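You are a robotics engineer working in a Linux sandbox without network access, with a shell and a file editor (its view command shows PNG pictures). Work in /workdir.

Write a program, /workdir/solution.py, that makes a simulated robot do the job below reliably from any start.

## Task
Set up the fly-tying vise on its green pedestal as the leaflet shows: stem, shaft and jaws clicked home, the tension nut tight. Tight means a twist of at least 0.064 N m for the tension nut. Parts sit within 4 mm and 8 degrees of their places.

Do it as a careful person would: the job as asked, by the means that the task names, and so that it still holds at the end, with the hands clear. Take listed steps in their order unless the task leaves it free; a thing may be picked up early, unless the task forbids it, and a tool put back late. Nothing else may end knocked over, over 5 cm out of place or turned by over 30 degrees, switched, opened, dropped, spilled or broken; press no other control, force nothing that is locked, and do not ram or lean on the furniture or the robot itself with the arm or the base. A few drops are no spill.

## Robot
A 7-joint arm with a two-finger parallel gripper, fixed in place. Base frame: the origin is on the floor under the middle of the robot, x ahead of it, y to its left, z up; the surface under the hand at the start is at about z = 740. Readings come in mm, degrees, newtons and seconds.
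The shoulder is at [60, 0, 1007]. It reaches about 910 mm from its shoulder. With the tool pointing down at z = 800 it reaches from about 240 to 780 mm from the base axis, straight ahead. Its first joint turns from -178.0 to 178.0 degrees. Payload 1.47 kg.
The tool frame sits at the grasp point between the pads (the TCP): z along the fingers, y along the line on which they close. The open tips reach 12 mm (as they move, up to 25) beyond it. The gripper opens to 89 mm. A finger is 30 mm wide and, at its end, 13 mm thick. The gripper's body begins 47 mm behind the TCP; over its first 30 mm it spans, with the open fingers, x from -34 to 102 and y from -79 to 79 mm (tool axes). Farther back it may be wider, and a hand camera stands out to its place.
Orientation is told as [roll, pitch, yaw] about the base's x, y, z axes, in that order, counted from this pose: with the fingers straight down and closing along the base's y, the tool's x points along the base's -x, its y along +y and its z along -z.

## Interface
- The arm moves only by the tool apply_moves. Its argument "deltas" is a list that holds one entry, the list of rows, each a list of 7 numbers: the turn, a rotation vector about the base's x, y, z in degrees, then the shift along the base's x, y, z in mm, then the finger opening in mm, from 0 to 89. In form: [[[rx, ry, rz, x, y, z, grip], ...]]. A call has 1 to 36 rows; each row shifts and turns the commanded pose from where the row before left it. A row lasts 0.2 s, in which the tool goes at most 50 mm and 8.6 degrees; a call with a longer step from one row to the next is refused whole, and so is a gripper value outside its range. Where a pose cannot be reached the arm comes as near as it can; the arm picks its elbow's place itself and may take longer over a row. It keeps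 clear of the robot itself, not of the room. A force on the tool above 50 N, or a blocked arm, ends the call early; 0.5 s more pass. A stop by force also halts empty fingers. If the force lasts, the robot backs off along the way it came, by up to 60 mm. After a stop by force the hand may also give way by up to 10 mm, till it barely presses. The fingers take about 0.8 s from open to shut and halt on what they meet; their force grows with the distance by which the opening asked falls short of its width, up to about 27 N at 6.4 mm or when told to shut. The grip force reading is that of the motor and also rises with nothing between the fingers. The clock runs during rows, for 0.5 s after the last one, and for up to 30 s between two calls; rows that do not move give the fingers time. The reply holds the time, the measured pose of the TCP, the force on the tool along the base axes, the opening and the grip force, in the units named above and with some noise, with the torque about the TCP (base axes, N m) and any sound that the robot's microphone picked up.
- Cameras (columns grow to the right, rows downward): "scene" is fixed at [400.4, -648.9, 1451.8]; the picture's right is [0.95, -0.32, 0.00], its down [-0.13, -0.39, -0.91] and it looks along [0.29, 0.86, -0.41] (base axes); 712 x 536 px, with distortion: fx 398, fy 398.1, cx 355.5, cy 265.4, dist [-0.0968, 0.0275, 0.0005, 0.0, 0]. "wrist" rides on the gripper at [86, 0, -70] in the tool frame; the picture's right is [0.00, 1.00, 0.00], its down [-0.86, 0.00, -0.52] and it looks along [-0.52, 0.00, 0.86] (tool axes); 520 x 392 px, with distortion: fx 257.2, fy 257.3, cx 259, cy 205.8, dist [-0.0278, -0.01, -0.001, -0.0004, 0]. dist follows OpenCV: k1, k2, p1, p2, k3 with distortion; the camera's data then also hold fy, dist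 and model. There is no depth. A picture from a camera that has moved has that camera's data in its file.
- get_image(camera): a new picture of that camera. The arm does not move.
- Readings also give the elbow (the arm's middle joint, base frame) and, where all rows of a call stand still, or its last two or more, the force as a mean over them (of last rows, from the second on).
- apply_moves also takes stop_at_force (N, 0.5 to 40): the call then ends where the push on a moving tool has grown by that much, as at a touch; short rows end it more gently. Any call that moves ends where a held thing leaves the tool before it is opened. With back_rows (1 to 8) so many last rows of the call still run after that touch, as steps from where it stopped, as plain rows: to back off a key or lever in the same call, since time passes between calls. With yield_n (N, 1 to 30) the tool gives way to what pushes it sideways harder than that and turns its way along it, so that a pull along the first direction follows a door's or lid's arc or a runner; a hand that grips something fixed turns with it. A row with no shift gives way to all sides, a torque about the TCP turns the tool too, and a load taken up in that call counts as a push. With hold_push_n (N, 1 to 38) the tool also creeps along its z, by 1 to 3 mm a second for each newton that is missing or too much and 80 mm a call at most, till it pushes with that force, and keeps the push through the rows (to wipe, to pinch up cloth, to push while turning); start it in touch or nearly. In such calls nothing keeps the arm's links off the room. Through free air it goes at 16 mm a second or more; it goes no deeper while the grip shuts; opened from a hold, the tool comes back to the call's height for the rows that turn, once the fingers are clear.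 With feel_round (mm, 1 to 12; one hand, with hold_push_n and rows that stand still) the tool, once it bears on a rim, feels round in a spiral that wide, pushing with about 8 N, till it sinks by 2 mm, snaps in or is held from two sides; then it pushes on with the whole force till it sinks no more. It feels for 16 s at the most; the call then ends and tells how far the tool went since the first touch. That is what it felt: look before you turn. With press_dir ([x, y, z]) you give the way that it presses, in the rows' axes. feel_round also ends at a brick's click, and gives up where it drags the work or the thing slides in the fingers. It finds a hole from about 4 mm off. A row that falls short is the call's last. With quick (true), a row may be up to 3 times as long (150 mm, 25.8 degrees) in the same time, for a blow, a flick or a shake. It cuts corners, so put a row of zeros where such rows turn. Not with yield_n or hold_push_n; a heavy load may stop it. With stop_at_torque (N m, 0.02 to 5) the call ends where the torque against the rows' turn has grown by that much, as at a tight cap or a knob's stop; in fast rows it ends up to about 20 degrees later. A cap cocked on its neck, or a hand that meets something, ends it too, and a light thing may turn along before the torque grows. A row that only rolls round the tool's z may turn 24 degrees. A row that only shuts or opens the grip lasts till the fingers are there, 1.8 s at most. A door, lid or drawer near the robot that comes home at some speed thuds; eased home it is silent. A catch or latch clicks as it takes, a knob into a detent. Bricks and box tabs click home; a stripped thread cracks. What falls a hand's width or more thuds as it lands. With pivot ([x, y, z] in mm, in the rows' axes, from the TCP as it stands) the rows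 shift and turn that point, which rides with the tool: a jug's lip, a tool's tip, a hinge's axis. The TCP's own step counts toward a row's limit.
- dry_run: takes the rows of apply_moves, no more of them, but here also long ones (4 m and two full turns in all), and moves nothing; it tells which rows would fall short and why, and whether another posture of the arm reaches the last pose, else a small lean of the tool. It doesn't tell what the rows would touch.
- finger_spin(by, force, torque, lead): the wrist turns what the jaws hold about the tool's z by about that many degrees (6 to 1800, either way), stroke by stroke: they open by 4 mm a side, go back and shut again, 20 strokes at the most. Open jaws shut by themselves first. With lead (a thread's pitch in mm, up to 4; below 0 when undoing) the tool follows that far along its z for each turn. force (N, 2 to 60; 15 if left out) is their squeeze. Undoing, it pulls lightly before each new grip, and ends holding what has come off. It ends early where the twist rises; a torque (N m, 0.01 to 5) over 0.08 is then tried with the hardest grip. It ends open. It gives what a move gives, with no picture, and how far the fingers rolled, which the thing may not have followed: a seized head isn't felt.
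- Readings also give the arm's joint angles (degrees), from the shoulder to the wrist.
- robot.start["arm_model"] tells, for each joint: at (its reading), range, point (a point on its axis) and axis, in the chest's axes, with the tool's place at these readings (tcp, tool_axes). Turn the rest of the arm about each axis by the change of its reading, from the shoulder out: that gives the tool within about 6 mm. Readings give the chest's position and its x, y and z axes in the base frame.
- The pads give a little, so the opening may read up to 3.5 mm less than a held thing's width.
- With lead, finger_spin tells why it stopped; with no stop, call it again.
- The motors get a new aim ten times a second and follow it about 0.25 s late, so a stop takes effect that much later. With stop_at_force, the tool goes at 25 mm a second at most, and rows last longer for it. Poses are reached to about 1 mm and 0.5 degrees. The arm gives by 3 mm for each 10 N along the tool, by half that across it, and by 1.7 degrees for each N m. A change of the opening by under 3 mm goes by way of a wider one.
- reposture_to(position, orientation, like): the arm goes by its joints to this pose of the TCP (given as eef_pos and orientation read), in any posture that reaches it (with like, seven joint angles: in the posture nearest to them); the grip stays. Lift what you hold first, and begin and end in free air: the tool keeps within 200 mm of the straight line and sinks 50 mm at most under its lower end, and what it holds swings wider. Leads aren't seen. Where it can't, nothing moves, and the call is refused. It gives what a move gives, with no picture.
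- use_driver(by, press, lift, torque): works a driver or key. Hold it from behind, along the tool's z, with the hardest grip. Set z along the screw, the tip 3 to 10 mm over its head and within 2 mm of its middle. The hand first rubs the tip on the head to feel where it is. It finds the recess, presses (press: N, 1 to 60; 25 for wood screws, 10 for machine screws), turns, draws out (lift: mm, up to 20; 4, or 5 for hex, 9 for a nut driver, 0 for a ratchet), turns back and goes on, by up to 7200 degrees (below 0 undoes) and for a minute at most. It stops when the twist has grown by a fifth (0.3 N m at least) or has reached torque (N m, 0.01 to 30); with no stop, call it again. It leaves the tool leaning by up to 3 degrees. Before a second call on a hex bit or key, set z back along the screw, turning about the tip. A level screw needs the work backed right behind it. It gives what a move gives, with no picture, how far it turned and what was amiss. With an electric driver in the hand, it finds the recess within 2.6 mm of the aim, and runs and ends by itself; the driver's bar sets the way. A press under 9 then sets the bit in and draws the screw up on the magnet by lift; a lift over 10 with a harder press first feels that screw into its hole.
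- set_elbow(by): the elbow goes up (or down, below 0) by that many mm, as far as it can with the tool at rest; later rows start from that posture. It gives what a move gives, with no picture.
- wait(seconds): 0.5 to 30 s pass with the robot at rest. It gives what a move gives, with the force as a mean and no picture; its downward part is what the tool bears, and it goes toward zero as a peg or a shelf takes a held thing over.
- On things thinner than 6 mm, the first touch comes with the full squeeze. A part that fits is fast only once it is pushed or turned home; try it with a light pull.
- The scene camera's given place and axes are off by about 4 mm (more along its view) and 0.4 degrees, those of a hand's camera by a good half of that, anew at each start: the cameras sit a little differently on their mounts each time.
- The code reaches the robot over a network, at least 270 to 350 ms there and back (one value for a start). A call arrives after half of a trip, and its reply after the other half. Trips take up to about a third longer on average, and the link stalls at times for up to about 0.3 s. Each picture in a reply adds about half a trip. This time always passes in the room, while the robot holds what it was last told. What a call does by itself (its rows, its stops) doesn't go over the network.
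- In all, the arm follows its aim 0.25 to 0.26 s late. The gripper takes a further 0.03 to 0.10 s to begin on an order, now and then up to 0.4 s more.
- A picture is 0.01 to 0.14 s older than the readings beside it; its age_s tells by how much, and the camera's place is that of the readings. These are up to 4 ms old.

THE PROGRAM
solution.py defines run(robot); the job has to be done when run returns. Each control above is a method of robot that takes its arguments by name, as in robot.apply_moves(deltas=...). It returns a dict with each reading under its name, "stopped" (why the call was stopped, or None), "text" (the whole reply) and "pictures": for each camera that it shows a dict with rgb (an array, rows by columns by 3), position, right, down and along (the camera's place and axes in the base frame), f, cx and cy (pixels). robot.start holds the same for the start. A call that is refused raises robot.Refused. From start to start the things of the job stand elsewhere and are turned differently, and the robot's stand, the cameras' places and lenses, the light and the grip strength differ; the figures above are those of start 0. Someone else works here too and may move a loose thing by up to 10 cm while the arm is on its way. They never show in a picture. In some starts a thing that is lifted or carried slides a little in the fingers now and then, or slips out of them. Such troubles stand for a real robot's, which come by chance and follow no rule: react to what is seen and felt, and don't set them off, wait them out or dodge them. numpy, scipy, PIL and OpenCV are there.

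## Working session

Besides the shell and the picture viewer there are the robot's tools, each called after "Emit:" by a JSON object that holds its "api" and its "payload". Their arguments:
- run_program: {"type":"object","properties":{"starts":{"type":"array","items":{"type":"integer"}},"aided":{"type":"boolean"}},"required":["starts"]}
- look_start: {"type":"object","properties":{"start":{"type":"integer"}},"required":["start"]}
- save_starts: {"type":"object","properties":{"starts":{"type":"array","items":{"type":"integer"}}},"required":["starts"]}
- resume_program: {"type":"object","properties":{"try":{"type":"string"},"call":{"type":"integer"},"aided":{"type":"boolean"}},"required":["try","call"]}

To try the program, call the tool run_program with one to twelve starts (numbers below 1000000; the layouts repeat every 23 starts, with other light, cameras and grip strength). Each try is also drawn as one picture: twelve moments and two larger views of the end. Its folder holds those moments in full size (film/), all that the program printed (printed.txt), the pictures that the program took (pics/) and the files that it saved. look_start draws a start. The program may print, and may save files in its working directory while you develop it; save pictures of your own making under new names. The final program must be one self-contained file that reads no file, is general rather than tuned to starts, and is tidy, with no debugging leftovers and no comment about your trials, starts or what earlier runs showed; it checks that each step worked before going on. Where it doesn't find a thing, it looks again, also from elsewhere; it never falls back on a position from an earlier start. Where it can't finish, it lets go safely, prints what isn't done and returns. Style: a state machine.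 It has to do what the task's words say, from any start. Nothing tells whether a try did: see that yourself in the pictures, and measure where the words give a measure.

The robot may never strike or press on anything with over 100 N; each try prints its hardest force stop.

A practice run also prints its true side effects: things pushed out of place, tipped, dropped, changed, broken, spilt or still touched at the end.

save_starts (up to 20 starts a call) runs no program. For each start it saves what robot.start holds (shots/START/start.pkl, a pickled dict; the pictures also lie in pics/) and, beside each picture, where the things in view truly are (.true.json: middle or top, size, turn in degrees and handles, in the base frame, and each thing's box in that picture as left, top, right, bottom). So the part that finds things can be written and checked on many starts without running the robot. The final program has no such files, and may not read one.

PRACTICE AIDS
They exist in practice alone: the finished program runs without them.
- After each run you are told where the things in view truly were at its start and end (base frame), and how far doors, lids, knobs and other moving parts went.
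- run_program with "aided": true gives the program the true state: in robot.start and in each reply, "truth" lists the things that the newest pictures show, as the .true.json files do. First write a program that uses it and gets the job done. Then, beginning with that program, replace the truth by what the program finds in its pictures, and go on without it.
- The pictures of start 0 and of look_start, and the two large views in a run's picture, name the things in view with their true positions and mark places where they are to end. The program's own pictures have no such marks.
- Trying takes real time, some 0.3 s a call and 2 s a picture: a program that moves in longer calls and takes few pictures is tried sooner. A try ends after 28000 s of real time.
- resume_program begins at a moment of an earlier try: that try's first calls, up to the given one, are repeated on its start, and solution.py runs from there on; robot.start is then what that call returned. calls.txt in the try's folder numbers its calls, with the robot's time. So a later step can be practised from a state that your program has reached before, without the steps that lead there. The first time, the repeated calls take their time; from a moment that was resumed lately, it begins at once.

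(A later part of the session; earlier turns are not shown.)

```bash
        pending = [part for part in PARTS.values() if part.name not in self.world.mounted]
        if not pending:
            self.part = None
            return self.inspect
        if not self.load:
            self.parking = bool(self.to_park)
            self.part = PARTS[self.to_park[0]] if self.parking else pending[0]
            if not self.parking and self.part.name == "stem" and not self.turned:
                return self.turn_pedestal
        return self.aim

    def aim(self):
        """Measures the thing onto which the part goes, where it first meets it."""
        world, part = self.world, self.part
        while self.stale:
            self.sight_pedestal()
        if part.base != "pedestal" and part.base in world.mounted and not self.parking:
            goal, way = world.goal(part)
            cloud = apply(world.poses[part.base], world.shapes[part.base].cloud)
            entry = cloud[np.linalg.norm(cloud - goal[:3, 3] + part.depth * way, axis=1).argmin()]
            self.sight_mounted(part.base, entry + 10 * way, 110)
        return self.plan if self.load else self.find

    def find(self):
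        world, part = self.world, self.part
        if part.name not in world.poses:
            return self.hunt
        middle = apply(world.poses[part.name], part.shape.middle)
        match = close_match(part, world, self.look_at(part.name, middle, 95 + 0.7 * part.shape.radius))
        self.last_seen[part.name] = middle
        if match.score < 0.36 - 0.01 * self.visits["find", part]:
            world.blanks += [(part.name, apply(world.poses[part.name], part.mark))] * (match.score < 0.22)
            world.drop(part.name)
            return self.hunt
        world.put(part.name, part.shape, match.at)
        return self.find if norm(apply(match.at, part.shape.middle) - middle) > 15 else self.plan

    def hunt(self):
        """Looks round the place where the part was last seen."""
        world, name = self.world, self.part.name
        if name in self.last_seen:
            spot = vec(*self.last_seen.pop(name)[:2], TABLE + 10)
            pictures = self.look_at(name, spot, 230, 5, (0, 15, 30))
            find_parts([name], pictures, world, CELLS[np.linalg.norm(CELLS - spot, axis=2) < 190], True)
        return self.find if name in world.poses else self.survey

    def plan(self):
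        world, part = self.world, self.part
        choice = [self.grasp] if self.load else grasps(part)
        self.parking |= bool(self.load) and self.setbacks[part] % 3 == 2
        self.transfer = None if self.parking else plan_fitting(world, part, choice)
        if not self.transfer and (self.load or can_take(world, part)):
            self.parking = True
            self.transfer = plan_parking(world, part, choice, [world.poses["pedestal"]] + self.avoid)
        if self.transfer:
            self.grasp = self.transfer.grasp
            return self.carry if self.load else self.take
        other = None if self.load else blocker(world, part)
        if not other or other in self.to_park:
            raise Setback("there is no way to move it")
        self.to_park.insert(0, other)
        return self.choose

    def take(self):
        arm, world, part, transfer = self.arm, self.world, self.part, self.transfer
        arm.fingers(min(arm.grip, self.grasp.width + FINGER_PLAY))
        self.travel(transfer.above)
        arm.fingers(self.grasp.width + FINGER_PLAY)
        glance = self.measure(part.name, [transfer.at], (1, 1, 1, 1, 1, 1), [arm.look()])
        if glance.score < 0.2 and self.visits["take", part] % 2:
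            return self.find
        miss = self.close_on(transfer.at @ self.grasp.tool, self.grasp.width)
        pull = world.pull(part.name)
        self.held = shift(-miss) @ inverse(self.grasp.tool)
        world.drop(part.name), world.handled.add(part.name)
        self.seen_held = fit(part.shape, self.held, (1.5, 0.3, 1.5, 1, 2, 1), self.sight_held()).at
        self.exit = shift(pull + LIFT * Z) @ arm.aim
        if (pull.any() and not arm.move(shift(pull) @ arm.aim, 2, 8)) or not arm.move(self.exit, 3, 8):
            self.last_seen[part.name], self.held = arm.tool[:3, 3], None
            raise Setback("it does not come free")
        return self.carry

    def carry(self):
        transfer = self.transfer
        self.travel(self.posture(self.short_of(transfer.depth + 30), transfer.before))
        if self.slid():
            return self.plan
        self.exit = self.arm.aim
        if self.parking:
            return self.lay_down
        self.hop(self.short_of(transfer.depth + 4.5))
        return self.put_on

    def lay_down(self):
        self.arm.move(self.short_of(self.transfer.short or -3), 1.5, 3)
        if self.left() > self.transfer.short + 6:
            raise Setback("it met something on its way down")
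        return self.let_go

    def put_on(self):
        """Pushes the part along its way, and feels for the way where it sticks."""
        arm, part, way = self.arm, self.part, self.transfer.way
        end, slack = (THREAD, 1.4) if part.name == NUT else (self.transfer.short, HOME)
        force, clicks = 4 if way[2] < -0.5 else 3, arm.clicks
        for radius in (2.5, 4, 4, None):
            while (left := self.left()) > end + 0.5:
                arm.push(way, force, left - end)
                if left - self.left() < min(left - end, 36 * CREEP) - 4 or self.left() < end + slack:
                    break
            if self.left() < end + slack or arm.clicks > clicks:
                break
            if not radius:
                raise Setback(f"it sticks {self.left():.1f} mm short of its place")
            arm.push(way, force, 8, feel_round=radius)
        if part.name in CLICKING:
            for harder in (1, 1.5, 2, 2.5):
                if arm.clicks == clicks:
                    arm.push(way, force * harder, 6)
            if arm.clicks == clicks:
                raise Setback("it does not click")
            self.fast.add(part.name)
        return self.tighten if part.name == NUT else self.let_go

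    def tighten(self):
        arm, goal, way = self.arm, self.transfer.goal, self.transfer.way
        depth = self.held
        self.world.put(NUT, self.part.shape, arm.tool @ self.held)
        self.held = None
        for _ in range(7):
            if arm.spin(540, TIGHT):
                self.fast.add(NUT)
                break
            self.hop(shift(goal[:3, 3] - way * ((goal - arm.tool @ depth)[:3, 3] @ way)) @ pose(
                axes=frame(way, arm.tool[:3, 0])) @ shift(-depth[:3, 3]))
        self.exit = arm.aim @ shift(0, 0, -LIFT)
        self.back_out()
        return self.check

    def let_go(self):
        arm, world, part = self.arm, self.world, self.part
        if not self.parking:
            arm.push(self.transfer.way, 1, 0)
        world.put(part.name, part.shape, arm.tool @ self.held)
        self.held, self.exit = None, arm.aim @ shift(0, 0, -LIFT)
        arm.fingers(self.grasp.width + FINGER_PLAY)
        self.back_out()
        if not self.parking:
            return self.check
        world.put(part.name, part.shape, self.transfer.goal)
        self.to_park = [name for name in self.to_park if name != part.name]
        return self.choose

    def check(self):
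        """Looks whether the part sits in its place."""
        world, part = self.world, self.part
        self.sight_pedestal()
        goal, way = world.goal(part)
        pictures = self.look_at(part.name, apply(goal, part.shape.middle), 95 + 0.7 * part.shape.radius,
                                leans=SIDE_LEANS)
        line = scattered([goal], -np.outer(np.arange(0, part.depth + 8, 1.5), way))
        guesses = [goal, line[rate(part.shape, line, pictures, 1).argmax()]]
        guesses.append(polish(part.shape, guesses[1], (1, 1, 2, 3, 3, 4), pictures)[0])
        match = self.measure(part.name, guesses, (2, 2, 3, 3, 3, 4), pictures)
        offset = goal[:3, 3] - match.at[:3, 3]
        left, tilt = offset @ way, angle_between(match.at[:3, 2], goal[:3, 2])
        if match.score < 0.27 or norm(offset - left * way) > 4 or tilt > 12:
            self.last_seen[part.name] = goal[:3, 3]
            self.fast.discard(part.name), world.drop(part.name)
            raise Setback("it is not on the vise")
        world.put(part.name, part.shape, match.at)
        if left > HOME and part.name not in self.fast:
            return self.press_down if part.base == "stem" and part.name != "head" else self.regrip
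        if part.name == NUT and NUT not in self.fast:
            return self.regrip
        world.mount(part.name, match.at)
        return self.straighten if part.name in TILLERS else self.choose

    def regrip(self):
        """Takes hold again of a part that is on its way but not home."""
        world, part, transfer = self.world, self.part, self.transfer
        at = shift(world.poses[part.name][:3, 3] - world.goal(part)[0][:3, 3]) @ transfer.goal
        self.arm.fingers(self.grasp.width + FINGER_PLAY)
        self.travel(self.posture(at @ self.grasp.tool @ shift(0, 0, -LIFT), transfer.before))
        self.held = self.seen_held = shift(-self.close_on(at @ self.grasp.tool, self.grasp.width)) @ inverse(
            self.grasp.tool)
        world.drop(part.name)
        self.exit = self.short_of(part.depth + 30)
        return self.put_on

    def press_down(self):
        """Pushes a ring down the stem with the finger tips."""
        arm, world, part = self.arm, self.world, self.part
        goal, way = world.goal(part)
        top = part.shape.bounds[0, 1, 2] + tip_reach(11.5)
        left = (goal - world.poses[part.name])[:3, 3] @ way
        tools = [goal @ pose((0, 0, top + left + 10), frame(-Z, heading(side))) for side in range(0, 360, 45)]
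        tool, above = self.pinch_pose(tools, 14, arm.joints)
        arm.fingers(14 + FINGER_PLAY)
        self.travel(above)
        self.exit = arm.aim
        if arm.move(tool, 3, 4):
            arm.fingers(11.5)
            arm.move(shift((left + 12) * way) @ tool, 1.5, 5)
            arm.fingers(20)
        self.back_out()
        return self.check

    def straighten(self):
        """Turns a part that swings about the stem to its place."""
        arm, world, part = self.arm, self.world, self.part
        at, vise = world.poses[part.name], world.poses["pedestal"]
        swing = wrap(bearing(vise[:3, 0]) - bearing(at[:3, 0]) + 90) % 180 - 90
        if abs(swing) < 1.2 or self.visits["straighten", part] > 3:
            return self.choose
        spot, width = TILLERS[part.name]
        level = pose(apply(at, spot) + tip_reach(width) * Z, frame(Z, at[:3, 0]))
        tool, above = self.pinch_pose([level @ pose(axes=frame(-Z, side)) for side in (X, -X)], width, arm.joints)
        arm.fingers(width + FINGER_PLAY)
        self.travel(above)
        self.exit = arm.aim
        if arm.move(tool, 3, 3):
            arm.fingers(width + 0.5)
            self.hop(turn(Z, swing, world.poses["stem"][:3, 3]) @ tool)
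            self.exit = arm.aim @ shift(0, 0, -LIFT)
            arm.fingers(width + FINGER_PLAY)
        self.back_out()
        self.sight_mounted(part.name, apply(at, part.shape.middle), 95 + 0.7 * part.shape.radius)
        return self.straighten

    # States: the pedestal ---------------------------------------------------

    def turn_pedestal(self):
        """Plans the pedestal's turn, and which parts have to be laid elsewhere."""
        world = self.world
        while self.stale:
            self.sight_pedestal()
        self.drags, self.to_park = plan_drags(world) if self.visits["drag", self.part] < 10 else ([], [])
        self.avoid = [at for _, at in self.drags]
        if not self.drags:
            self.turned = True
            loose = [name for name in PARTS if not world.in_holder(name)]
            self.to_park = list(awkward_parts(world, world.poses["pedestal"], loose))
        return self.choose if self.to_park or self.turned else self.drag

    def drag(self):
        arm, world, handle = self.arm, self.world, self.drags[0][0]
        stops = [at for _, at in takewhile(lambda step: step[0] is handle, self.drags[:4])]
        start = world.poses["pedestal"]
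        tools = [start @ tool for tool in handle.tools() if reachable(world, start @ tool, [stops[-1] @ tool])]
        tool, above = self.pinch_pose(tools, handle.width, arm.joints)
        arm.fingers(handle.width + FINGER_PLAY)
        self.travel(above)
        self.stale = True
        self.close_on(tool, handle.width)
        for at in stops:
            moved = arm.move(at @ inverse(start) @ tool, 3, 25)
            self.exit = arm.aim @ shift(0, 0, -LIFT - 15)
            if not moved:
                raise Setback("the pedestal does not slide")
            world.move_pedestal(at)
        arm.fingers(handle.width + 14)
        self.back_out()
        return self.turn_pedestal

    # States: setbacks and the end -------------------------------------------

    def recover(self):
        arm, world = self.arm, self.world
        self.setbacks[self.part] += 1
        arm.rest()
        if self.load and arm.opening < 0.6 * self.grasp.width:
            self.last_seen[self.part.name], self.held = arm.tool[:3, 3], None
        if not self.load and arm.grip == 0:
            arm.fingers(arm.opening + FINGER_PLAY)
        self.back_out()
        self.stale = True
        if world.cloth is None:
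            return self.survey if "pedestal" in world.poses else self.find_pedestal
        return self.survey if self.setbacks[self.part] % 3 == 0 and not self.load else self.choose

    def inspect(self):
        return self.finish

    def give_up(self):
        """Lays down what the hand holds."""
        with suppress(Setback, self.robot.Refused):
            self.back_out()
            if self.load:
                self.parking = True
                self.transfer = plan_parking(self.world, self.part, [self.grasp], [self.world.poses["pedestal"]])
                if self.transfer:
                    self.travel(self.transfer.before)
                    self.lay_down()
                    self.let_go()
        return self.finish

    def finish(self):
        with suppress(Setback, self.robot.Refused):
            self.look_down([(400, self.ahead, 0)])
        missing = [name for name in PARTS if name not in self.world.mounted]
        for name, fault in {**dict.fromkeys(missing, "is not on the vise"), **self.faults}.items():
            print(f"Not done: the {name} {fault}.")
        if not missing and not self.faults:
            print("The vise is set up.")
        return None


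def run(robot):
    Job(robot).run()
E
python - <<'E'
s=open('/workdir/src/a_geom.py').read()
s=s.replace('''from dataclasses import dataclass
from functools import cache, cached_property
from itertools import product
''','''from collections import Counter
from contextlib import suppress
from dataclasses import dataclass, replace
from functools import cache, cached_property
from itertools import product, takewhile
''')
open('/workdir/src/a_geom.py','w').write(s)
E
cat > dev/hook.py <<'E'
import pickle, time, os, traceback, sys
np.set_printoptions(suppress=True,linewidth=200,precision=2)
TN={'red spool':'thread spool','yellow spool':'thread spool','stacker cup':'stacker cup','stacker funnel':'stacker funnel','stem':'vise stem','stop collar':'stop collar','bobbin cradle':'bobbin cradle','spacer sleeve':'spacer sleeve','sight arm':'sight plate arm','sight plate':'sight plate','head':'vise head','shaft':'rotary shaft','washer':'friction washer','crank':'crank handle','tension nut':'tension nut','jaws':'vise jaw','pedestal':'vise pedestal'}
def L(*a):
    with open('log.txt','a') as f: print(*a,file=f)
def fmt(at): return '%s r%s'%(at[:3,3].round(1),rotvec(at).round(1))
def extra(reply):
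    keys=('time_s','eef_pos','orientation','contact_force','moment','opening','gripper_force','joint angles','elbow','chest','mean force','joints allow')
    return ' | '.join(l[:200] for l in reply['text'].split('\n') if l.strip() and not l.startswith(keys))
DRAW=[]
def snap(tag,shape,at,pictures,screens=(),S=300):
    ims=[]
    for p in pictures[:4]:
        _,uv,_=visible_edges(shape,at,p,screens)
        allv=p.project(apply(at,shape.cloud))[0]; allv=np.clip(allv,0,p.size)
        c=(allv.max(0)+allv.min(0))/2; k=S/((allv.max(0)-allv.min(0)).max()+60)
        M=np.array([[-k,0,S/2+k*c[0]],[0,-k,S/2+k*c[1]]]); im=cv2.warpAffine(p.rgb[:,:,::-1].copy(),M,(S,S),flags=cv2.INTER_CUBIC)
        im=(255*(im/255.)**.7).astype(np.uint8)
        for u in uv@M[:,:2].T+M[:,2]: cv2.circle(im,(int(u[0]*8),int(u[1]*8)),5,(0,255,0),-1,cv2.LINE_AA,3)
        cv2.putText(im,'%d %s'%(R.n,tag),(3,14),0,.45,(0,255,255),1); ims.append(im)
    cv2.imwrite('f%04d_%s.jpg'%(R.n,tag.replace(' ','_')),np.hstack(ims),[1,88])
class Recorder:
    def __init__(s,robot,n):
        s.r=robot; s.start=robot.start; s.Refused=robot.Refused; s.n=n; s.last=[]; s.t=0
        if n: s.start=s.wait(seconds=.5)
    def __getattr__(s,name):
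        def call(**k):
            try: d=getattr(s.r,name)(**k)
            except s.r.Refused as e: s.n+=1; L('  ',s.n,name,'REFUSED',e,{x:np.round(y,1) for x,y in k.items() if x!='deltas'}); raise
            s.n+=1
            if d.get('truth'): s.last=d['truth']
            if name!='get_image':
                s.t=d['time_s']; e=extra(d)
                a={x:y for x,y in k.items() if x not in('deltas','press_dir')}
                if 'deltas' in k: a['sum']=np.array(k['deltas'][0])[:,3:6].sum(0).round(1).tolist(); a['n']=len(k['deltas'][0]); a['grip']=round(k['deltas'][0][-1][6],1)
                if name=='reposture_to': a=''
                if J.held is not None and J.transfer and not J.parking and name!='reposture_to':
                    axes=Rotation.from_euler("xyz",d["orientation"],degrees=True).as_matrix()@TOOL_DOWN
                    o=(J.transfer.goal-blend(forward(vec(*d['joint angles']))[0],pose(d['eef_pos'],axes),.2)@J.held)[:3,3]; l=o@J.transfer.way
                    e='left %.1f side %s '%(l,(o-l*J.transfer.way).round(1))+e
                L('  ',s.n,name[:5],str(a).replace("'",''),'t',d['time_s'],d['eef_pos'],'F',d['contact_force'],'op',d['opening'],e)
            return d
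        return call
def truth(name,at):
    if name not in TN or not R.last: return ''
    c=apply(at,(PARTS[name].shape if name in PARTS else PEDESTAL).middle); T=[t for t in R.last if t['name']==TN[name]]
    if not T: return 'no truth'
    t=min(T,key=lambda t:norm(c-t['centre'])); return 'err %s'%(c-t['centre']).round(1)
def dump(tag,pictures,**more):
    pickle.dump(([{k:v for k,v in q.__dict__.items() if k in('focal','centre','size','rgb','carrier','mount','opening')} for q in pictures],freeze(J),more),open('p%04d_%s.pkl'%(R.n,tag.replace(' ','_')),'wb'))
def freeze(J):
    w=J.world
    d={k:v for k,v in J.__dict__.items() if k in('ahead','last_seen','to_park','avoid','parking','turned','stale','fast','faults')}
    return d,{k:v for k,v in w.__dict__.items() if k not in('shapes','cache')},J.arm.mount,J.arm.clicks
def thaw(J,z):
    d,wd,mount,J.arm.clicks=z; J.__dict__.update(d); J.world.__dict__.update(wd); J.arm.mount[:]=mount
    J.world.shapes={n:PARTS[n].shape if n in PARTS else {**BOARDS,'pedestal':PEDESTAL,'leaflet':LEAFLET}[n] for n in J.world.poses}
_measure=Job.measure
def measure(s,name,guesses,spread,pictures):
    m=_measure(s,name,guesses,spread,pictures); shape=PARTS[name].shape if name in PARTS else s.world.shapes[name]
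    rel=''
    if name in PARTS and STATE[0]!='take': g=s.world.poses['pedestal']; rel='rel %s r%s'%(((inverse(g)@m.at)[:3,3]-PARTS[name].goal[:3,3]).round(1),rotvec(inverse(g)@m.at@inverse(PARTS[name].goal)).round(1))
    L(' measure',name,'%.2f'%m.score,'moved',(m.at-guesses[0])[:3,3].round(1),rotvec(m.at@inverse(guesses[0])).round(1),rel,truth(name,m.at),len(pictures))
    if name!='pedestal' or m.score<.5: snap(STATE[0]+' '+name,shape,m.at,pictures,s.world.screens(apply(m.at,shape.middle),(name,)))
    if m.score<.36 and STATE[0]!='take': dump(STATE[0]+' '+name,pictures,guesses=guesses)
    return m
Job.measure=measure
_close=close_match
def close_match(part,world,pictures):
    m=_close(part,world,pictures); g=world.poses[part.name]
    L(' close',part.name,'%.2f'%m.score,fmt(m.at),'moved',(apply(m.at,part.shape.middle)-apply(g,part.shape.middle)).round(1),'tilt %.0f'%angle_between(m.at[:3,2],Z),truth(part.name,m.at),len(pictures))
    snap('find '+part.name,part.shape,m.at,pictures,world.screens(apply(m.at,part.shape.middle),(part.name,)))
    if m.score<.45: dump('find '+part.name,pictures)
    return m
_slid=Job.slid
def slid(s):
    old=s.seen_held; P=[]; sh=s.sight_held
    s.sight_held=lambda:(P.extend(sh()),P)[1]
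    try: r=_slid(s)
    finally: del s.sight_held
    m=fit(s.part.shape,old,(3,.2,3,.3,5,.3),P)
    L(' slid',r,'%.2f'%m.score,(m.at-old)[:3,3].round(1),rotvec(m.at@inverse(old)).round(1),'ref-held',(old-s.held)[:3,3].round(1),rotvec(old@inverse(s.held)).round(1),'->',(s.seen_held-old)[:3,3].round(1),rotvec(s.seen_held@inverse(old)).round(1))
    snap('held '+s.part.name,s.part.shape,s.seen_held,P)
    if r: dump('held '+s.part.name,P,old=old)
    return r
Job.slid=slid
_stock=take_stock
def take_stock(world,pictures,calibrate):
    if not calibrate or len(pictures)>16: dump('survey',pictures)
    _stock(world,pictures,calibrate); L(' stock',len(pictures),'missing',[n for n in PARTS if n not in world.poses],'leaflet' in world.poses)
_parts=find_parts
def find_parts(names,pictures,world,cells,any_way_up):
    if STATE[0]=='hunt': dump('hunt',pictures,cells=cells,names=names)
    _parts(names,pictures,world,cells,any_way_up)
    if STATE[0]=='hunt': L(' hunt',names,[fmt(world.poses[n]) for n in names if n in world.poses])
STATE=['']
def wrap_state(name):
    f=getattr(Job,name)
    def g(s):
        STATE[0]=name; c=time.process_time()
        if name in('choose','turn_pedestal') and s.held is None: pickle.dump(freeze(s),open('ck%04d.pkl'%R.n,'wb'))
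        L('>',R.n,name,s.part and s.part.name,'cpu %.0f'%c)
        if name=='choose' and STOP and STOP in s.world.mounted: raise SystemExit
        try: r=f(s)
        except Setback as e: L('! SETBACK',R.n,name,s.part and s.part.name,e); raise
        if name=='calibrate': L(' mount',fmt(inverse(CAMERA_MOUNT)@s.arm.mount),'ped',fmt(s.world.poses['pedestal']),truth('pedestal',s.world.poses['pedestal']))
        if name=='plan' and s.transfer: T=s.transfer; L(' plan','park' if s.parking else 'fit','g%.1f c%.1f'%(T.grasp.cost,T.cost),'lean %.0f/%.0f'%(angle_between((T.at@T.grasp.tool)[:3,2],-Z) if T.at is not None else -1,angle_between((T.goal@T.grasp.tool)[:3,2],-Z)),'short',T.short,'w',T.grasp.width,fmt(T.grasp.tool),'%.0fs'%(time.process_time()-c))
        if name=='turn_pedestal': L(' drags',''.join('S' if h is AT_SOCKET else 'R' for h,_ in s.drags),'park',s.to_park,'%.0fs'%(time.process_time()-c))
        return r
    g.__name__=name; setattr(Job,name,g)
for name in 'find_pedestal survey calibrate choose aim find hunt plan take carry lay_down put_on tighten let_go check regrip press_down straighten turn_pedestal drag recover inspect give_up finish'.split(): wrap_state(name)
RESUME=None; STOP=None
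def run(robot):
    global R,J
    J=Job.__new__(Job); J.held=None
    R=Recorder(robot,int(RESUME[-8:-4]) if RESUME else 0); J.__init__(R); t=time.time()
    if RESUME:
        thaw(J,pickle.load(open(RESUME,'rb'))); J.find_pedestal=J.choose
    try: J.run()
    except SystemExit: pass
    except Exception: L(traceback.format_exc()); print(traceback.format_exc()[-900:])
    print('calls',R.n,'t %.0f cpu %.0f real %.0f'%(R.t,time.process_time(),time.time()-t))
E
cat > dev/t_a.py <<'E'
from sv import *
from truth import TN
import sys
for s in map(int,sys.argv[1:]):
    t0=time.time();P,T,sp=survey(s); w=World(); take_stock(w,P,True); out=[]
    for n,p in PARTS.items():
        if n not in w.poses: out.append(n+' MISSING'); continue
        if not find(T,TN[n]): continue
        c=apply(w.poses[n],p.shape.middle); t=min(find(T,TN[n]),key=lambda t:norm(c-t['centre'])); d=norm(c-t['centre'])
        if d>6: out.append('(%s d%.0f)'%(n,d))
    print(s,*out,'%.0fs'%(time.time()-t0),flush=True)
E
cd dev; export OMP_NUM_THREADS=1 OPENBLAS_NUM_THREADS=1; python t_a.py 1 5; python build.py hook.py; python -m pyflakes ../solution.py 2>&1 | head
```

```text
1 14s
5 14s
python3.13: No module named pyflakes
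```

Emit:
{"api": "run_program", "payload": {"starts": [1,3], "aided": true}}

```text
start 1: the program ran to its end; ended at 135 s after 91 calls; force stops 0; side effects: none; picture: runs/035_start1/film.png
truly, at the start (base frame, mm): vise pedestal middle [545.0, 237.0, 759.0], turned -135.0 degrees; thread spool middle [175.0, 629.0, 754.0], turned -150.0 degrees; thread spool middle [109.0, 578.0, 754.0], turned -67.0 degrees; stacker cup middle [696.0, 139.0, 764.0], turned 168.0 degrees; stacker funnel middle [463.0, 118.0, 758.0], turned 6.0 degrees; stop collar middle [60.0, 395.0, 745.0], turned -35.0 degrees; bobbin cradle middle [341.0, 209.0, 784.0], turned -32.0 degrees; spacer sleeve middle [382.0, 302.0, 748.0], turned 158.0 degrees; sight plate arm middle [401.0, 468.0, 756.0], turned -174.0 degrees; sight plate middle [303.0, 535.0, 779.0], turned -46.0 degrees; vise head middle [647.0, 148.0, 769.0], turned -134.0 degrees; friction washer middle [687.0, -1.0, 750.0], turned 45.0 degrees; crank handle middle [632.0, -114.0, 752.0], turned 85.0 degrees; vise stem middle [243.0, 582.0, 824.0], turned -46.0 degrees; rotary shaft middle [740.0, 58.0, 770.0], turned -134.0 degrees; tension nut middle [597.0, 22.0, 761.0], turned -44.0 degrees
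truly, at the end (base frame, mm): vise pedestal middle [545.0, 237.0, 759.0], turned -135.0 degrees; thread spool middle [175.0, 629.0, 754.0], turned -150.0 degrees; thread spool middle [109.0, 578.0, 754.0], turned -67.0 degrees; stacker cup middle [696.0, 139.0, 764.0], turned 168.0 degrees; stacker funnel middle [463.0, 118.0, 758.0], turned 6.0 degrees; stop collar middle [60.0, 395.0, 745.0], turned -35.0 degrees; bobbin cradle middle [341.0, 209.0, 784.0], turned -32.0 degrees; spacer sleeve middle [382.0, 302.0, 748.0], turned 158.0 degrees; sight plate arm middle [401.0, 468.0, 756.0], turned -174.0 degrees; sight plate middle [303.0, 535.0, 779.0], turned -46.0 degrees; vise head middle [647.0, 148.0, 769.0], turned -134.0 degrees; friction washer middle [687.0, -1.0, 750.0], turned 45.0 degrees; crank handle middle [632.0, -114.0, 752.0], turned 85.0 degrees; vise stem middle [243.0, 582.0, 824.0], turned -46.0 degrees; rotary shaft middle [740.0, 58.0, 770.0], turned -134.0 degrees; tension nut middle [597.0, 22.0, 761.0], turned -44.0 degrees
table: the pedestal is not to be seen
table: there is no place to look from
table: the pedestal is not to be seen
table: there is no place to look from
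table: there is no place to look from
table: there is no place to look from
table: there is no place to look from
table: there is no place to look from
table: there is no place to look from
table: there is no place to look from
table: there is no place to look from
table: there is no place to look from
table: there is no place to look from
table: there is no place to look from
Not done: the red spool is not on the vise.
Not done: the yellow spool is not on the vise.
Not done: the stacker cup is not on the vise.
Not done: the stacker funnel is not on the vise.
Not done: the stem is not on the vise.
Not done: the stop collar is not on the vise.
Not done: the bobbin cradle is not on the vise.
Not done: the spacer sleeve is not on the vise.
Not done: the sight arm is not on the vise.
Not done: the sight plate is not on the vise.
Not done: the head is not on the vise.
Not done: the shaft is not on the vise.
Not done: the washer is not on the vise.
Not done: the crank is not on the vise.
Not done: the tension nut is not on the vise.
Not done: the jaws is not on the vise.
calls 91 t 134 cpu 20 real 80

start 3: the program ran to its end; ended at 942 s after 552 calls; force stops 0; side effects: none; picture: runs/035_start3/film.png
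truly, at the start (base frame, mm): vise pedestal middle [484.0, 348.0, 759.0], turned -115.0 degrees; thread spool middle [85.0, 608.0, 754.0], turned 56.0 degrees; thread spool middle [345.0, 498.0, 762.0], turned 65.0 degrees; stacker cup middle [469.0, 131.0, 756.0], turned -133.0 degrees; stacker funnel middle [435.0, 170.0, 758.0], turned -108.0 degrees; stop collar middle [150.0, 707.0, 745.0], turned 122.0 degrees; bobbin cradle middle [349.0, 236.0, 784.0], turned 98.0 degrees; spacer sleeve middle [221.0, 602.0, 756.0], turned -40.0 degrees; sight plate arm middle [46.0, 431.0, 751.0], turned -44.0 degrees; sight plate middle [307.0, 609.0, 779.0], turned -50.0 degrees; vise head middle [666.0, 199.0, 769.0], turned -139.0 degrees; friction washer middle [696.0, -51.0, 750.0], turned 148.0 degrees; crank handle middle [750.0, 197.0, 750.0], turned 103.0 degrees; vise stem middle [251.0, 660.0, 824.0], turned -50.0 degrees; rotary shaft middle [751.0, 102.0, 770.0], turned -139.0 degrees; tension nut middle [606.0, 79.0, 761.0], turned -49.0 degrees
truly, at the end (base frame, mm): vise pedestal middle [491.0, 347.0, 759.0], turned -110.0 degrees; thread spool middle [467.0, 379.0, 770.0], turned 30.0 degrees; thread spool middle [453.0, 342.0, 770.0], turned 65.0 degrees; stacker cup middle [482.0, 417.0, 772.0], turned 39.0 degrees; stacker funnel middle [482.0, 417.0, 782.0], turned -69.0 degrees; stop collar middle [490.0, 294.0, 821.0], turned 53.0 degrees; bobbin cradle middle [503.0, 363.0, 870.0], turned -102.0 degrees; spacer sleeve middle [490.0, 294.0, 849.0], turned -82.0 degrees; sight plate arm middle [36.0, 510.0, 751.0], turned -44.0 degrees; sight plate middle [307.0, 609.0, 779.0], turned -50.0 degrees; vise head middle [666.0, 199.0, 769.0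], turned -139.0 degrees; friction washer middle [696.0, -51.0, 750.0], turned 148.0 degrees; crank handle middle [750.0, 197.0, 750.0], turned 103.0 degrees; vise stem middle [490.0, 294.0, 832.0], turned -110.0 degrees; rotary shaft middle [751.0, 102.0, 770.0], turned -139.0 degrees; tension nut middle [606.0, 79.0, 761.0], turned -49.0 degrees
table: there is no place to look from
table: there is no place to look from
table: there is no place to look from
table: there is no place to look from
Traceback (most recent call last):
  File "solution.py", line 2385, in run
    try: J.run()
         ~~~~~^^
  File "solution.py", line 1769, in run
    state = state()
  File "solution.py", line 2370, in g
    try: r=f(s)
           ~^^^
  File "solution.py", line 1987, in find
    world.blanks += [(part.name, apply(world.poses[part.name], part.mark))] * (match.score < 0.22)
                    ~~~~~~~~~~~~~~~~~~~~~~~~~~~~~~~~~~~~~~~~~~~~~~~~~~~~~~~~^~~~~~~~~~~~~~~~~~~~~~
TypeError: can't multiply sequence by non-int of type 'numpy.bool'

calls 552 t 942 cpu 64 real 574
```

```bash
cd /workdir/runs && head -40 035_start1/log.txt | cut -c1-260; echo; cat > ../dev/lg.sh <<'E'
#!/bin/sh
# lg.sh dir [from-call] : log without plain repostures
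awk -v from=${2:-0} -v to=${3:-99999} '/^>/{n=$2} n>=from && n<=to' /workdir/runs/$1/log.txt | grep -v '^   [0-9]* repos .* op [0-9.]* $' | grep -v "sum: \[0.0, 0.0, 0.0\], n: 1, grip: 89" | sed 's/stop_at_force/saf/; s/sum: \[0.0, 0.0, 0.0\], //; s/the commanded pose is now the measured one//; s/hold_push_n/push/' | cut -c1-${W:-240}
E
chmod +x ../dev/lg.sh; ../dev/lg.sh 035_start3 0 260
```

```text
> 0 find_pedestal None cpu 0
   1 repos  t 2.7 [353.5, 163.2, 1006.8] F [-0.6, -0.2, 0.9] op 89.0 
   2 repos  t 5.0 [358.2, 144.5, 946.5] F [1.2, 0.2, 0.5] op 89.0 
   4 repos  t 7.2 [355.8, 144.9, 947.6] F [0.3, -0.7, -0.7] op 89.0 
   6 repos  t 9.2 [354.9, 146.5, 946.7] F [-0.3, -0.2, 0.2] op 89.0 
   8 repos  t 12.0 [191.0, 303.1, 947.1] F [-0.3, -0.3, -0.2] op 89.0 
   10 repos  t 15.9 [381.3, -77.4, 946.2] F [-0.5, -0.4, 0.1] op 89.0 
   12 repos  t 19.0 [287.9, 240.6, 948.2] F [-0.4, 0.2, 0.2] op 89.0 
   13 repos  t 21.2 [-34.0, 316.7, 947.4] F [0.4, 0.0, -0.8] op 89.0 
   15 repos  t 24.3 [259.4, 264.3, 949.2] F [-0.4, 0.7, -0.6] op 89.0 
   16 repos  t 26.3 [391.3, -1.4, 946.9] F [0.7, 0.5, 0.4] op 89.0 
   17 repos  t 28.3 [257.3, -265.0, 946.5] F [-0.2, -0.4, -0.4] op 89.0 
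! SETBACK 18 find_pedestal None the pedestal is not to be seen
> 18 recover None cpu 5
   19 wait {seconds: 0.5} t 30.7 [257.4, -265.0, 946.5] F [-0.8, 0.0, -0.1] op 89.0 
> 19 find_pedestal None cpu 5
   20 repos  t 33.6 [357.7, 144.4, 946.9] F [1.0, -0.4, -0.3] op 89.0 
   22 repos  t 35.6 [357.7, 144.7, 946.9] F [0.1, -0.5, 0.4] op 89.0 
   24 repos  t 39.0 [256.7, -267.0, 947.9] F [-0.5, 0.1, -0.3] op 89.0 
   26 repos  t 42.0 [381.6, -76.5, 946.6] F [0.4, 0.1, 0.0] op 89.0 
   28 repos  t 45.5 [39.5, -330.4, 947.5] F [0.3, 0.2, 1.1] op 89.0 
   30 repos  t 48.7 [336.5, -181.5, 947.8] F [0.0, 0.1, -0.4] op 89.0 
   31 repos  t 50.8 [355.9, 148.8, 948.1] F [1.2, 0.2, -1.3] op 89.0 
   33 repos  t 54.0 [354.2, -149.7, 947.0] F [-0.4, 0.3, -0.1] op 89.0 
   34 reposture_to REFUSED it found no way there; nothing moved {'position': array([ 116.9, -325.9,  947.3]), 'orientation': array([ 0. , 12. , 99.9]), 'like': array([-79.3, -36.3,  -0.8, 155.8,  -0.6,  48.5,   0.5])}
! SETBACK 34 find_pedestal None there is no place to look from
> 34 recover None cpu 8
   35 wait {seconds: 0.5} t 55.8 [354.4, -149.3, 947.1] F [0.8, 0.7, 0.5] op 89.0 
> 35 find_pedestal None cpu 8
   36 repos  t 58.6 [358.1, 144.2, 947.4] F [0.5, -0.7, 0.1] op 89.0 
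   38 repos  t 60.7 [357.6, 144.5, 947.2] F [-0.1, 1.1, -0.5] op 89.0 
   40 repos  t 63.7 [355.2, -150.2, 946.8] F [0.7, 0.4, 1.0] op 89.0 
   42 repos  t 66.5 [382.7, 75.9, 946.1] F [0.3, 0.0, 0.2] op 89.0 
   44 repos  t 70.0 [189.8, -304.0, 946.8] F [0.2, -0.1, 0.2] op 89.0 
   46 repos  t 73.3 [387.6, -38.8, 945.9] F [-0.1, 0.5, 1.0] op 89.0 
   47 repos  t 75.5 [258.4, 264.5, 946.3] F [-0.2, -0.5, 0.7] op 89.0 
   49 repos  t 78.8 [390.8, -0.8, 947.8] F [-0.2, -0.6, -0.4] op 89.0 
   50 repos  t 80.8 [257.7, -265.8, 948.2] F [-0.2, -0.2, -0.1] op 89.0 
   51 repos  t 82.9 [-36.5, -316.5, 947.3] F [-0.7, 0.1, -0.4] op 89.0 
! SETBACK 52 find_pedestal None the pedestal is not to be seen

> 0 find_pedestal None cpu 0
   13 reposture_to REFUSED it found no way there; nothing moved {'position': array([-186.2,  221.3,  946.9]), 'orientation': array([ -0.,  12., -42.]), 'like': array([134.9, -36.3,   3. , 155.8,   2.5,  48.4,  -2. ])}
! SETBACK 13 find_pedestal None there is no place to look from
> 13 recover None cpu 3
   14 wait {seconds: 0.5} t 20.0 [128.9, 324.2, 947.9] F [-0.6, 0.1, 1.0] op 88.8 
> 14 find_pedestal None cpu 3
   21 reposture_to REFUSED it found no way there; nothing moved {'position': array([-95.9, 292. , 946.9]), 'orientation': array([  0. ,  12. , -61.9]), 'like': array([115. , -36.3,   3. , 155.8,   2.5,  48.4,  -2. ])}
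! SETBACK 21 find_pedestal None there is no place to look from
> 21 recover None cpu 5
   22 wait {seconds: 0.5} t 30.0 [129.1, 324.3, 947.4] F [0.2, 0.5, -0.1] op 88.8 
> 22 find_pedestal None cpu 5
   29 reposture_to REFUSED it found no way there; nothing moved {'position': array([-95.6, 292.1, 946.9]), 'orientation': array([ -0.,  12., -62.]), 'like': array([114.9, -36.3,   3. , 155.8,   2.5,  48.4,  -2. ])}
! SETBACK 29 find_pedestal None there is no place to look from
> 29 recover None cpu 7
   30 wait {seconds: 0.5} t 39.5 [127.6, 322.4, 946.3] F [0.2, 0.2, 0.5] op 88.8 
> 30 find_pedestal None cpu 7
   37 reposture_to REFUSED it found no way there; nothing moved {'position': array([-95.9, 292. , 946.9]), 'orientation': array([  0. ,  12. , -61.9]), 'like': array([115. , -36.3,   3. , 155.8,   2.5,  48.4,  -2. ])}
! SETBACK 37 find_pedestal None there is no place to look from
> 37 recover None cpu 9
   38 wait {seconds: 0.5} t 48.8 [128.8, 323.4, 946.2] F [0.0, 0.7, 0.7] op 88.8 
> 38 find_pedestal None cpu 9
> 42 survey None cpu 11
 stock 15 missing [] True
> 73 calibrate None cpu 26
 mount [1.3 0.1 0.9] r[ 0.1  0.1 -0. ] ped [484.2 348.7 740. ] r[   0.     0.  -115.4] err [ 0.2  0.7 -0.2]
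> 91 choose None cpu 26
> 91 aim red spool cpu 26
> 91 find red spool cpu 26
 close red spool 0.63 [ 85.3 607.9 740. ] r[ 0.  -0.   5.7] moved [-2.1  0.3 -0.1] tilt 0 err [ 0.3 -0.1  0.5] 3
> 101 plan red spool cpu 27
 plan fit g0.0 c0.1 lean 0/0 short 0 w 20.6 [ 0.   0.  28.2] r[  0. 180.   0.] 1s
> 101 take red spool cpu 28
   102 apply {n: 1, grip: 29.6} t 150.3 [49.7, 608.1, 814.5] F [-0.8, 0.3, -0.1] op 29.3 
 measure red spool 0.60 moved [-0.2  0.1  0.2] [ 0.2 -0.6 -0. ]  err [-0.  -0.1  0.7] 1
   108 apply {saf: 4, sum: [0.0, 0.0, -45.0], n: 16, grip: 29.6} t 162.3 [85.4, 607.6, 767.9] F [0.5, -0.4, -0.4] op 29.3 
   109 apply {n: 1, grip: 0.0} t 163.7 [85.4, 607.5, 768.1] F [0.4, -0.1, 0.0] op 20.8 
   111 apply {saf: 8, sum: [0.0, 0.0, 45.0], n: 16, grip: 0.0} t 168.2 [86.7, 608.2, 813.3] F [0.0, -0.7, 0.2] op 20.8 left 29.3 side [ 377. -225.   -0.] 
> 111 carry red spool cpu 28
 slid False 0.49 [-1.5 -0.1  1.3] [-0.  -0.6  0. ] ref-held [-1.2  0.   1.4] [-0.5 -1.8 -0. ] -> [0. 0. 0.] [0. 0. 0.]
> 115 put_on red spool cpu 28
   116 apply {push: 4, n: 21, grip: 0.0} t 178.3 [464.5, 383.3, 783.8] F [-2.0, -1.3, 4.3] op 20.8 left 0.6 side [-0.8 -0.   0. ] 
> 116 let_go red spool cpu 28
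   117 apply {push: 1, n: 4, grip: 0.0} t 179.9 [464.5, 383.3, 783.8] F [-0.2, -0.5, 1.5] op 20.8 left 0.6 side [-0.8 -0.   0. ] 
   118 apply {n: 1, grip: 29.6} t 181.2 [464.4, 383.2, 783.7] F [-0.7, -0.2, -0.6] op 30.0 
   119 apply {saf: 8, sum: [0.0, 0.1, 45.0], n: 10, grip: 29.6} t 184.1 [463.8, 383.4, 829.8] F [-0.3, -0.6, -0.1] op 30.0 
> 119 check red spool cpu 28
 measure pedestal 0.62 moved [ 0.1  0.  -0. ] [0.  0.  0.1]  err [ 0.3  0.7 -0.2] 3
 measure red spool 0.63 moved [ 0.  -0.   0.1] [ 0.3  0.7 -0.8] rel [0.  0.  0.1] r[-0.7 -0.  -0.8] err [-0.5 -0.1  0.6] 3
> 139 choose red spool cpu 29
> 139 aim yellow spool cpu 29
> 139 find yellow spool cpu 29
 close yellow spool 0.65 [345.1 498.3 748. ] r[ 0.   0.  10.3] moved [-1.9  3.  -0.9] tilt 0 err [0.1 0.3 0.5] 3
> 149 plan yellow spool cpu 30
 plan fit g0.0 c0.1 lean 0/0 short 0 w 20.6 [ 0.   0.  28.2] r[  0. 180.   0.] 1s
> 149 take yellow spool cpu 31
   150 apply {n: 1, grip: 29.6} t 231.3 [359.4, 488.9, 833.9] F [0.3, -0.1, -0.7] op 29.5 
 measure yellow spool 0.52 moved [ 0.5 -0.2  0.1] [-0.7  0.5 -0. ]  err [0.7 0.3 0.6] 1
   155 apply {saf: 4, sum: [-0.0, 0.0, -45.0], n: 15, grip: 29.6} t 240.7 [345.6, 498.3, 775.9] F [-0.8, 0.5, -0.4] op 29.5 
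   156 apply {n: 1, grip: 0.0} t 242.1 [345.7, 498.3, 776.2] F [1.0, -0.2, 0.8] op 21.8 
   158 apply {saf: 8, sum: [0.0, 0.0, 45.0], n: 16, grip: 0.0} t 246.7 [344.1, 499.0, 822.0] F [-0.2, -0.3, -0.7] op 21.8 left 37.6 side [ 101.6 -151.5   -0. ] 
> 158 carry yellow spool cpu 31
 slid False 0.44 [-1.9  0.   1.3] [-0.1 -1.  -0. ] ref-held [-0.2 -0.1  0.6] [-0.5 -0.2  0. ] -> [0. 0. 0.] [0. 0. 0.]
> 161 put_on yellow spool cpu 31
   162 apply {push: 4, n: 21, grip: 0.0} t 255.0 [447.1, 347.7, 783.8] F [-0.6, -1.2, 5.5] op 21.8 left -0.0 side [-0.5 -0.4 -0. ] 
> 162 let_go yellow spool cpu 31
   163 apply {push: 1, n: 4, grip: 0.0} t 256.7 [447.0, 347.7, 783.9] F [-0.4, 0.5, 0.4] op 21.8 left -0.0 side [-0.6 -0.3 -0. ] 
   164 apply {n: 1, grip: 29.6} t 257.9 [447.0, 347.7, 783.8] F [-0.6, -1.2, 0.4] op 29.9 
   165 apply {saf: 8, sum: [-0.1, 0.1, 45.0], n: 10, grip: 29.6} t 260.7 [445.7, 346.4, 829.4] F [0.0, 0.4, 0.2] op 29.9 
> 165 check yellow spool cpu 31
 measure pedestal 0.64 moved [-0.  -0.3 -0. ] [ 0.  -0.  -0.1]  err [ 0.3  0.4 -0.2] 3
 measure yellow spool 0.63 moved [-0.2  0.5 -0.4] [-0.1 -0.   4.1] rel [-0.4 -0.4 -0.4] r[ 0.1 -0.1  4.1] err [-0.   0.1  0.1] 3
> 182 choose yellow spool cpu 32
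> 182 aim stacker cup cpu 32
> 182 find stacker cup cpu 32
 close stacker cup 0.52 [469. 131. 740.] r[-0.   0.  25.8] moved [ 1.   3.4 -0.5] tilt 0 err [-0.  0. -0.] 3
> 193 plan stacker cup cpu 33
 plan fit g0.0 c0.0 lean 0/0 short 0 w 18.6 [ 0.   0.  36.4] r[  0. 180.   0.] 0s
> 193 take stacker cup cpu 33
   194 apply {n: 1, grip: 27.6} t 303.2 [448.9, 93.8, 817.8] F [-0.1, 0.3, 0.3] op 27.5 
 measure stacker cup 0.70 moved [-0.  -0.4 -0.3] [ 0.6 -0.5  0. ]  err [-0.2 -0.5 -0.3] 1
   200 apply {saf: 4, sum: [-0.0, -0.0, -45.0], n: 16, grip: 27.6} t 315.8 [468.7, 131.2, 777.4] F [0.6, 0.3, 0.3] op 27.5 
   201 apply {n: 1, grip: 0.0} t 317.0 [469.7, 131.2, 777.1] F [0.7, -0.3, 2.3] op 18.3 
   203 apply {saf: 8, sum: [0.0, 0.0, 45.0], n: 16, grip: 0.0} t 321.5 [469.1, 131.4, 822.5] F [-0.6, -0.1, -0.3] op 18.3 left 29.6 side [ 13.5 287.    0. ] 
> 203 carry stacker cup cpu 33
 slid True 0.59 [-2.9 -0.1  4.3] [-0.   1.8 -0. ] ref-held [ 3.2  0.2 -4.9] [-0.2 -4.  -0. ] -> [-3.6 -0.1  5.1] [-0.  2.  0.]
> 206 plan stacker cup cpu 33
 plan fit g0.0 c0.0 lean -1/2 short 0 w 18.6 [-5.3  0.1 41.9] r[ -0. 178.  -0.] 0s
> 206 carry stacker cup cpu 34
 slid False 0.53 [ 0.5 -0.1 -0.5] [-0.  -0.4 -0. ] ref-held [-0.3  0.1  0.2] [-0.2 -2.   0. ] -> [0. 0. 0.] [0. 0. 0.]
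> 211 put_on stacker cup cpu 34
   212 apply {push: 4, n: 12, grip: 0.0} t 337.8 [486.7, 422.2, 802.3] F [-1.1, 0.0, 3.9] op 18.3 left 3.5 side [-0.6 -0.6 -0. ] 
   213 apply {push: 4, n: 5, grip: 0.0} t 339.7 [486.7, 422.2, 802.3] F [-1.1, -1.1, 3.7] op 18.3 left 3.5 side [-0.6 -0.6 -0. ] 
   214 apply {push: 4, n: 5, grip: 0.0} t 341.5 [486.7, 422.2, 802.3] F [0.1, 0.3, 4.5] op 18.3 left 4.4 side [-1.3 -0.9 -0. ] 
   215 apply {push: 4, feel_round: 2.5, n: 9, grip: 0.0} t 348.9 [482.6, 419.8, 794.5] F [0.4, -0.6, 0.4] op 17.8 left -4.0 side [3.7 1.8 0. ] the tool went since the first touch: [-4.3, -2.0, -8.2] | stopped in row 9: it sank and bears aga
> 215 let_go stacker cup cpu 34
   216 apply {push: 1, n: 4, grip: 0.0} t 350.6 [482.8, 420.0, 794.5] F [0.1, -0.2, -0.3] op 17.8 left -4.0 side [3.6 1.7 0. ] 
   217 apply {n: 1, grip: 27.6} t 351.9 [483.9, 421.5, 793.2] F [-0.7, 0.1, 0.5] op 27.9 
   218 apply {saf: 8, sum: [2.0, 1.4, 44.9], n: 10, grip: 27.6} t 354.7 [484.4, 421.6, 837.3] F [0.3, 0.1, -0.6] op 27.9 
> 218 check stacker cup cpu 34
 measure pedestal 0.67 moved [-0.2  0.4 -0. ] [0. 0. 0.]  err [ 0.1  0.8 -0.2] 3
 measure stacker cup 0.59 moved [ 0.3  0.6 -0.8] [-0.7  0.2  3. ] rel [-0.7 -0.  -0.8] r[ 0.1 -0.7  3. ] err [ 0.5  0.6 -0.8] 3
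> 236 choose stacker cup cpu 35
> 236 aim stacker funnel cpu 35
> 236 find stacker funnel cpu 35
 close stacker funnel 0.44 [435.3 170.5 740. ] r[-0.  -0.   0.6] moved [ 0.5  3.5 -2.3] tilt 0 err [0.3 0.5 0. ] 3
> 248 plan stacker funnel cpu 36
 plan fit g0.0 c0.0 lean 0/0 short 0 w 21.4 [ 0.   0.  50.4] r[  0. 180.   0.] 0s
> 248 take stacker funnel cpu 36
   249 apply {n: 1, grip: 30.4} t 401.8 [451.9, 134.4, 821.6] F [0.5, 0.8, -0.2] op 29.9 
 measure stacker funnel 0.60 moved [ 0.2  0.1 -0.3] [-0.4 -0.1 -0. ]  err [ 0.5  0.7 -0.3] 1
   253 apply {saf: 4, sum: [0.0, -0.0, -45.0], n: 15, grip: 30.4} t 410.1 [434.9, 172.0, 790.2] F [-0.6, 0.8, 0.6] op 29.9 
   254 apply {n: 1, grip: 0.0} t 411.6 [435.0, 172.0, 790.5] F [0.2, -0.2, -0.5] op 21.6 
   256 apply {saf: 8, sum: [0.0, 0.0, 45.0], n: 16, grip: 0.0} t 416.2 [435.7, 170.8, 835.7] F [1.0, 0.2, -0.9] op 21.6 left 21.0 side [ 46.7 249.1   0. ] 
> 256 carry stacker funnel cpu 37
 slid False 0.49 [ 0.1 -0.  -0.2] [ 0.  -0.4  0. ] ref-held [-0.4 -0.1  0.3] [-0.  -1.1 -0. ] -> [0. 0. 0.] [0. 0. 0.]
> 259 put_on stacker funnel cpu 37
   260 apply {push: 4, n: 24, grip: 0.0} t 427.0 [482.5, 419.9, 814.5] F [0.3, -0.6, 4.4] op 21.6 left -0.1 side [-1.  -0.8 -0. ] 
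> 260 let_go stacker funnel cpu 37
   261 apply {push: 1, n: 4, grip: 0.0} t 428.6 [482.3, 419.4, 814.6] F [-0.3, 0.0, 0.5] op 21.6 left 0.0 side [-0.3  0.   0. ] 
   262 apply {n: 1, grip: 30.4} t 429.9 [482.3, 419.4, 814.5] F [0.1, 0.4, 1.1] op 30.7 
   263 apply {saf: 8, sum: [0.0, 0.1, 45.0], n: 10, grip: 30.4} t 432.7 [481.6, 420.5, 859.5] F [1.0, 0.0, -0.1] op 30.7 
```

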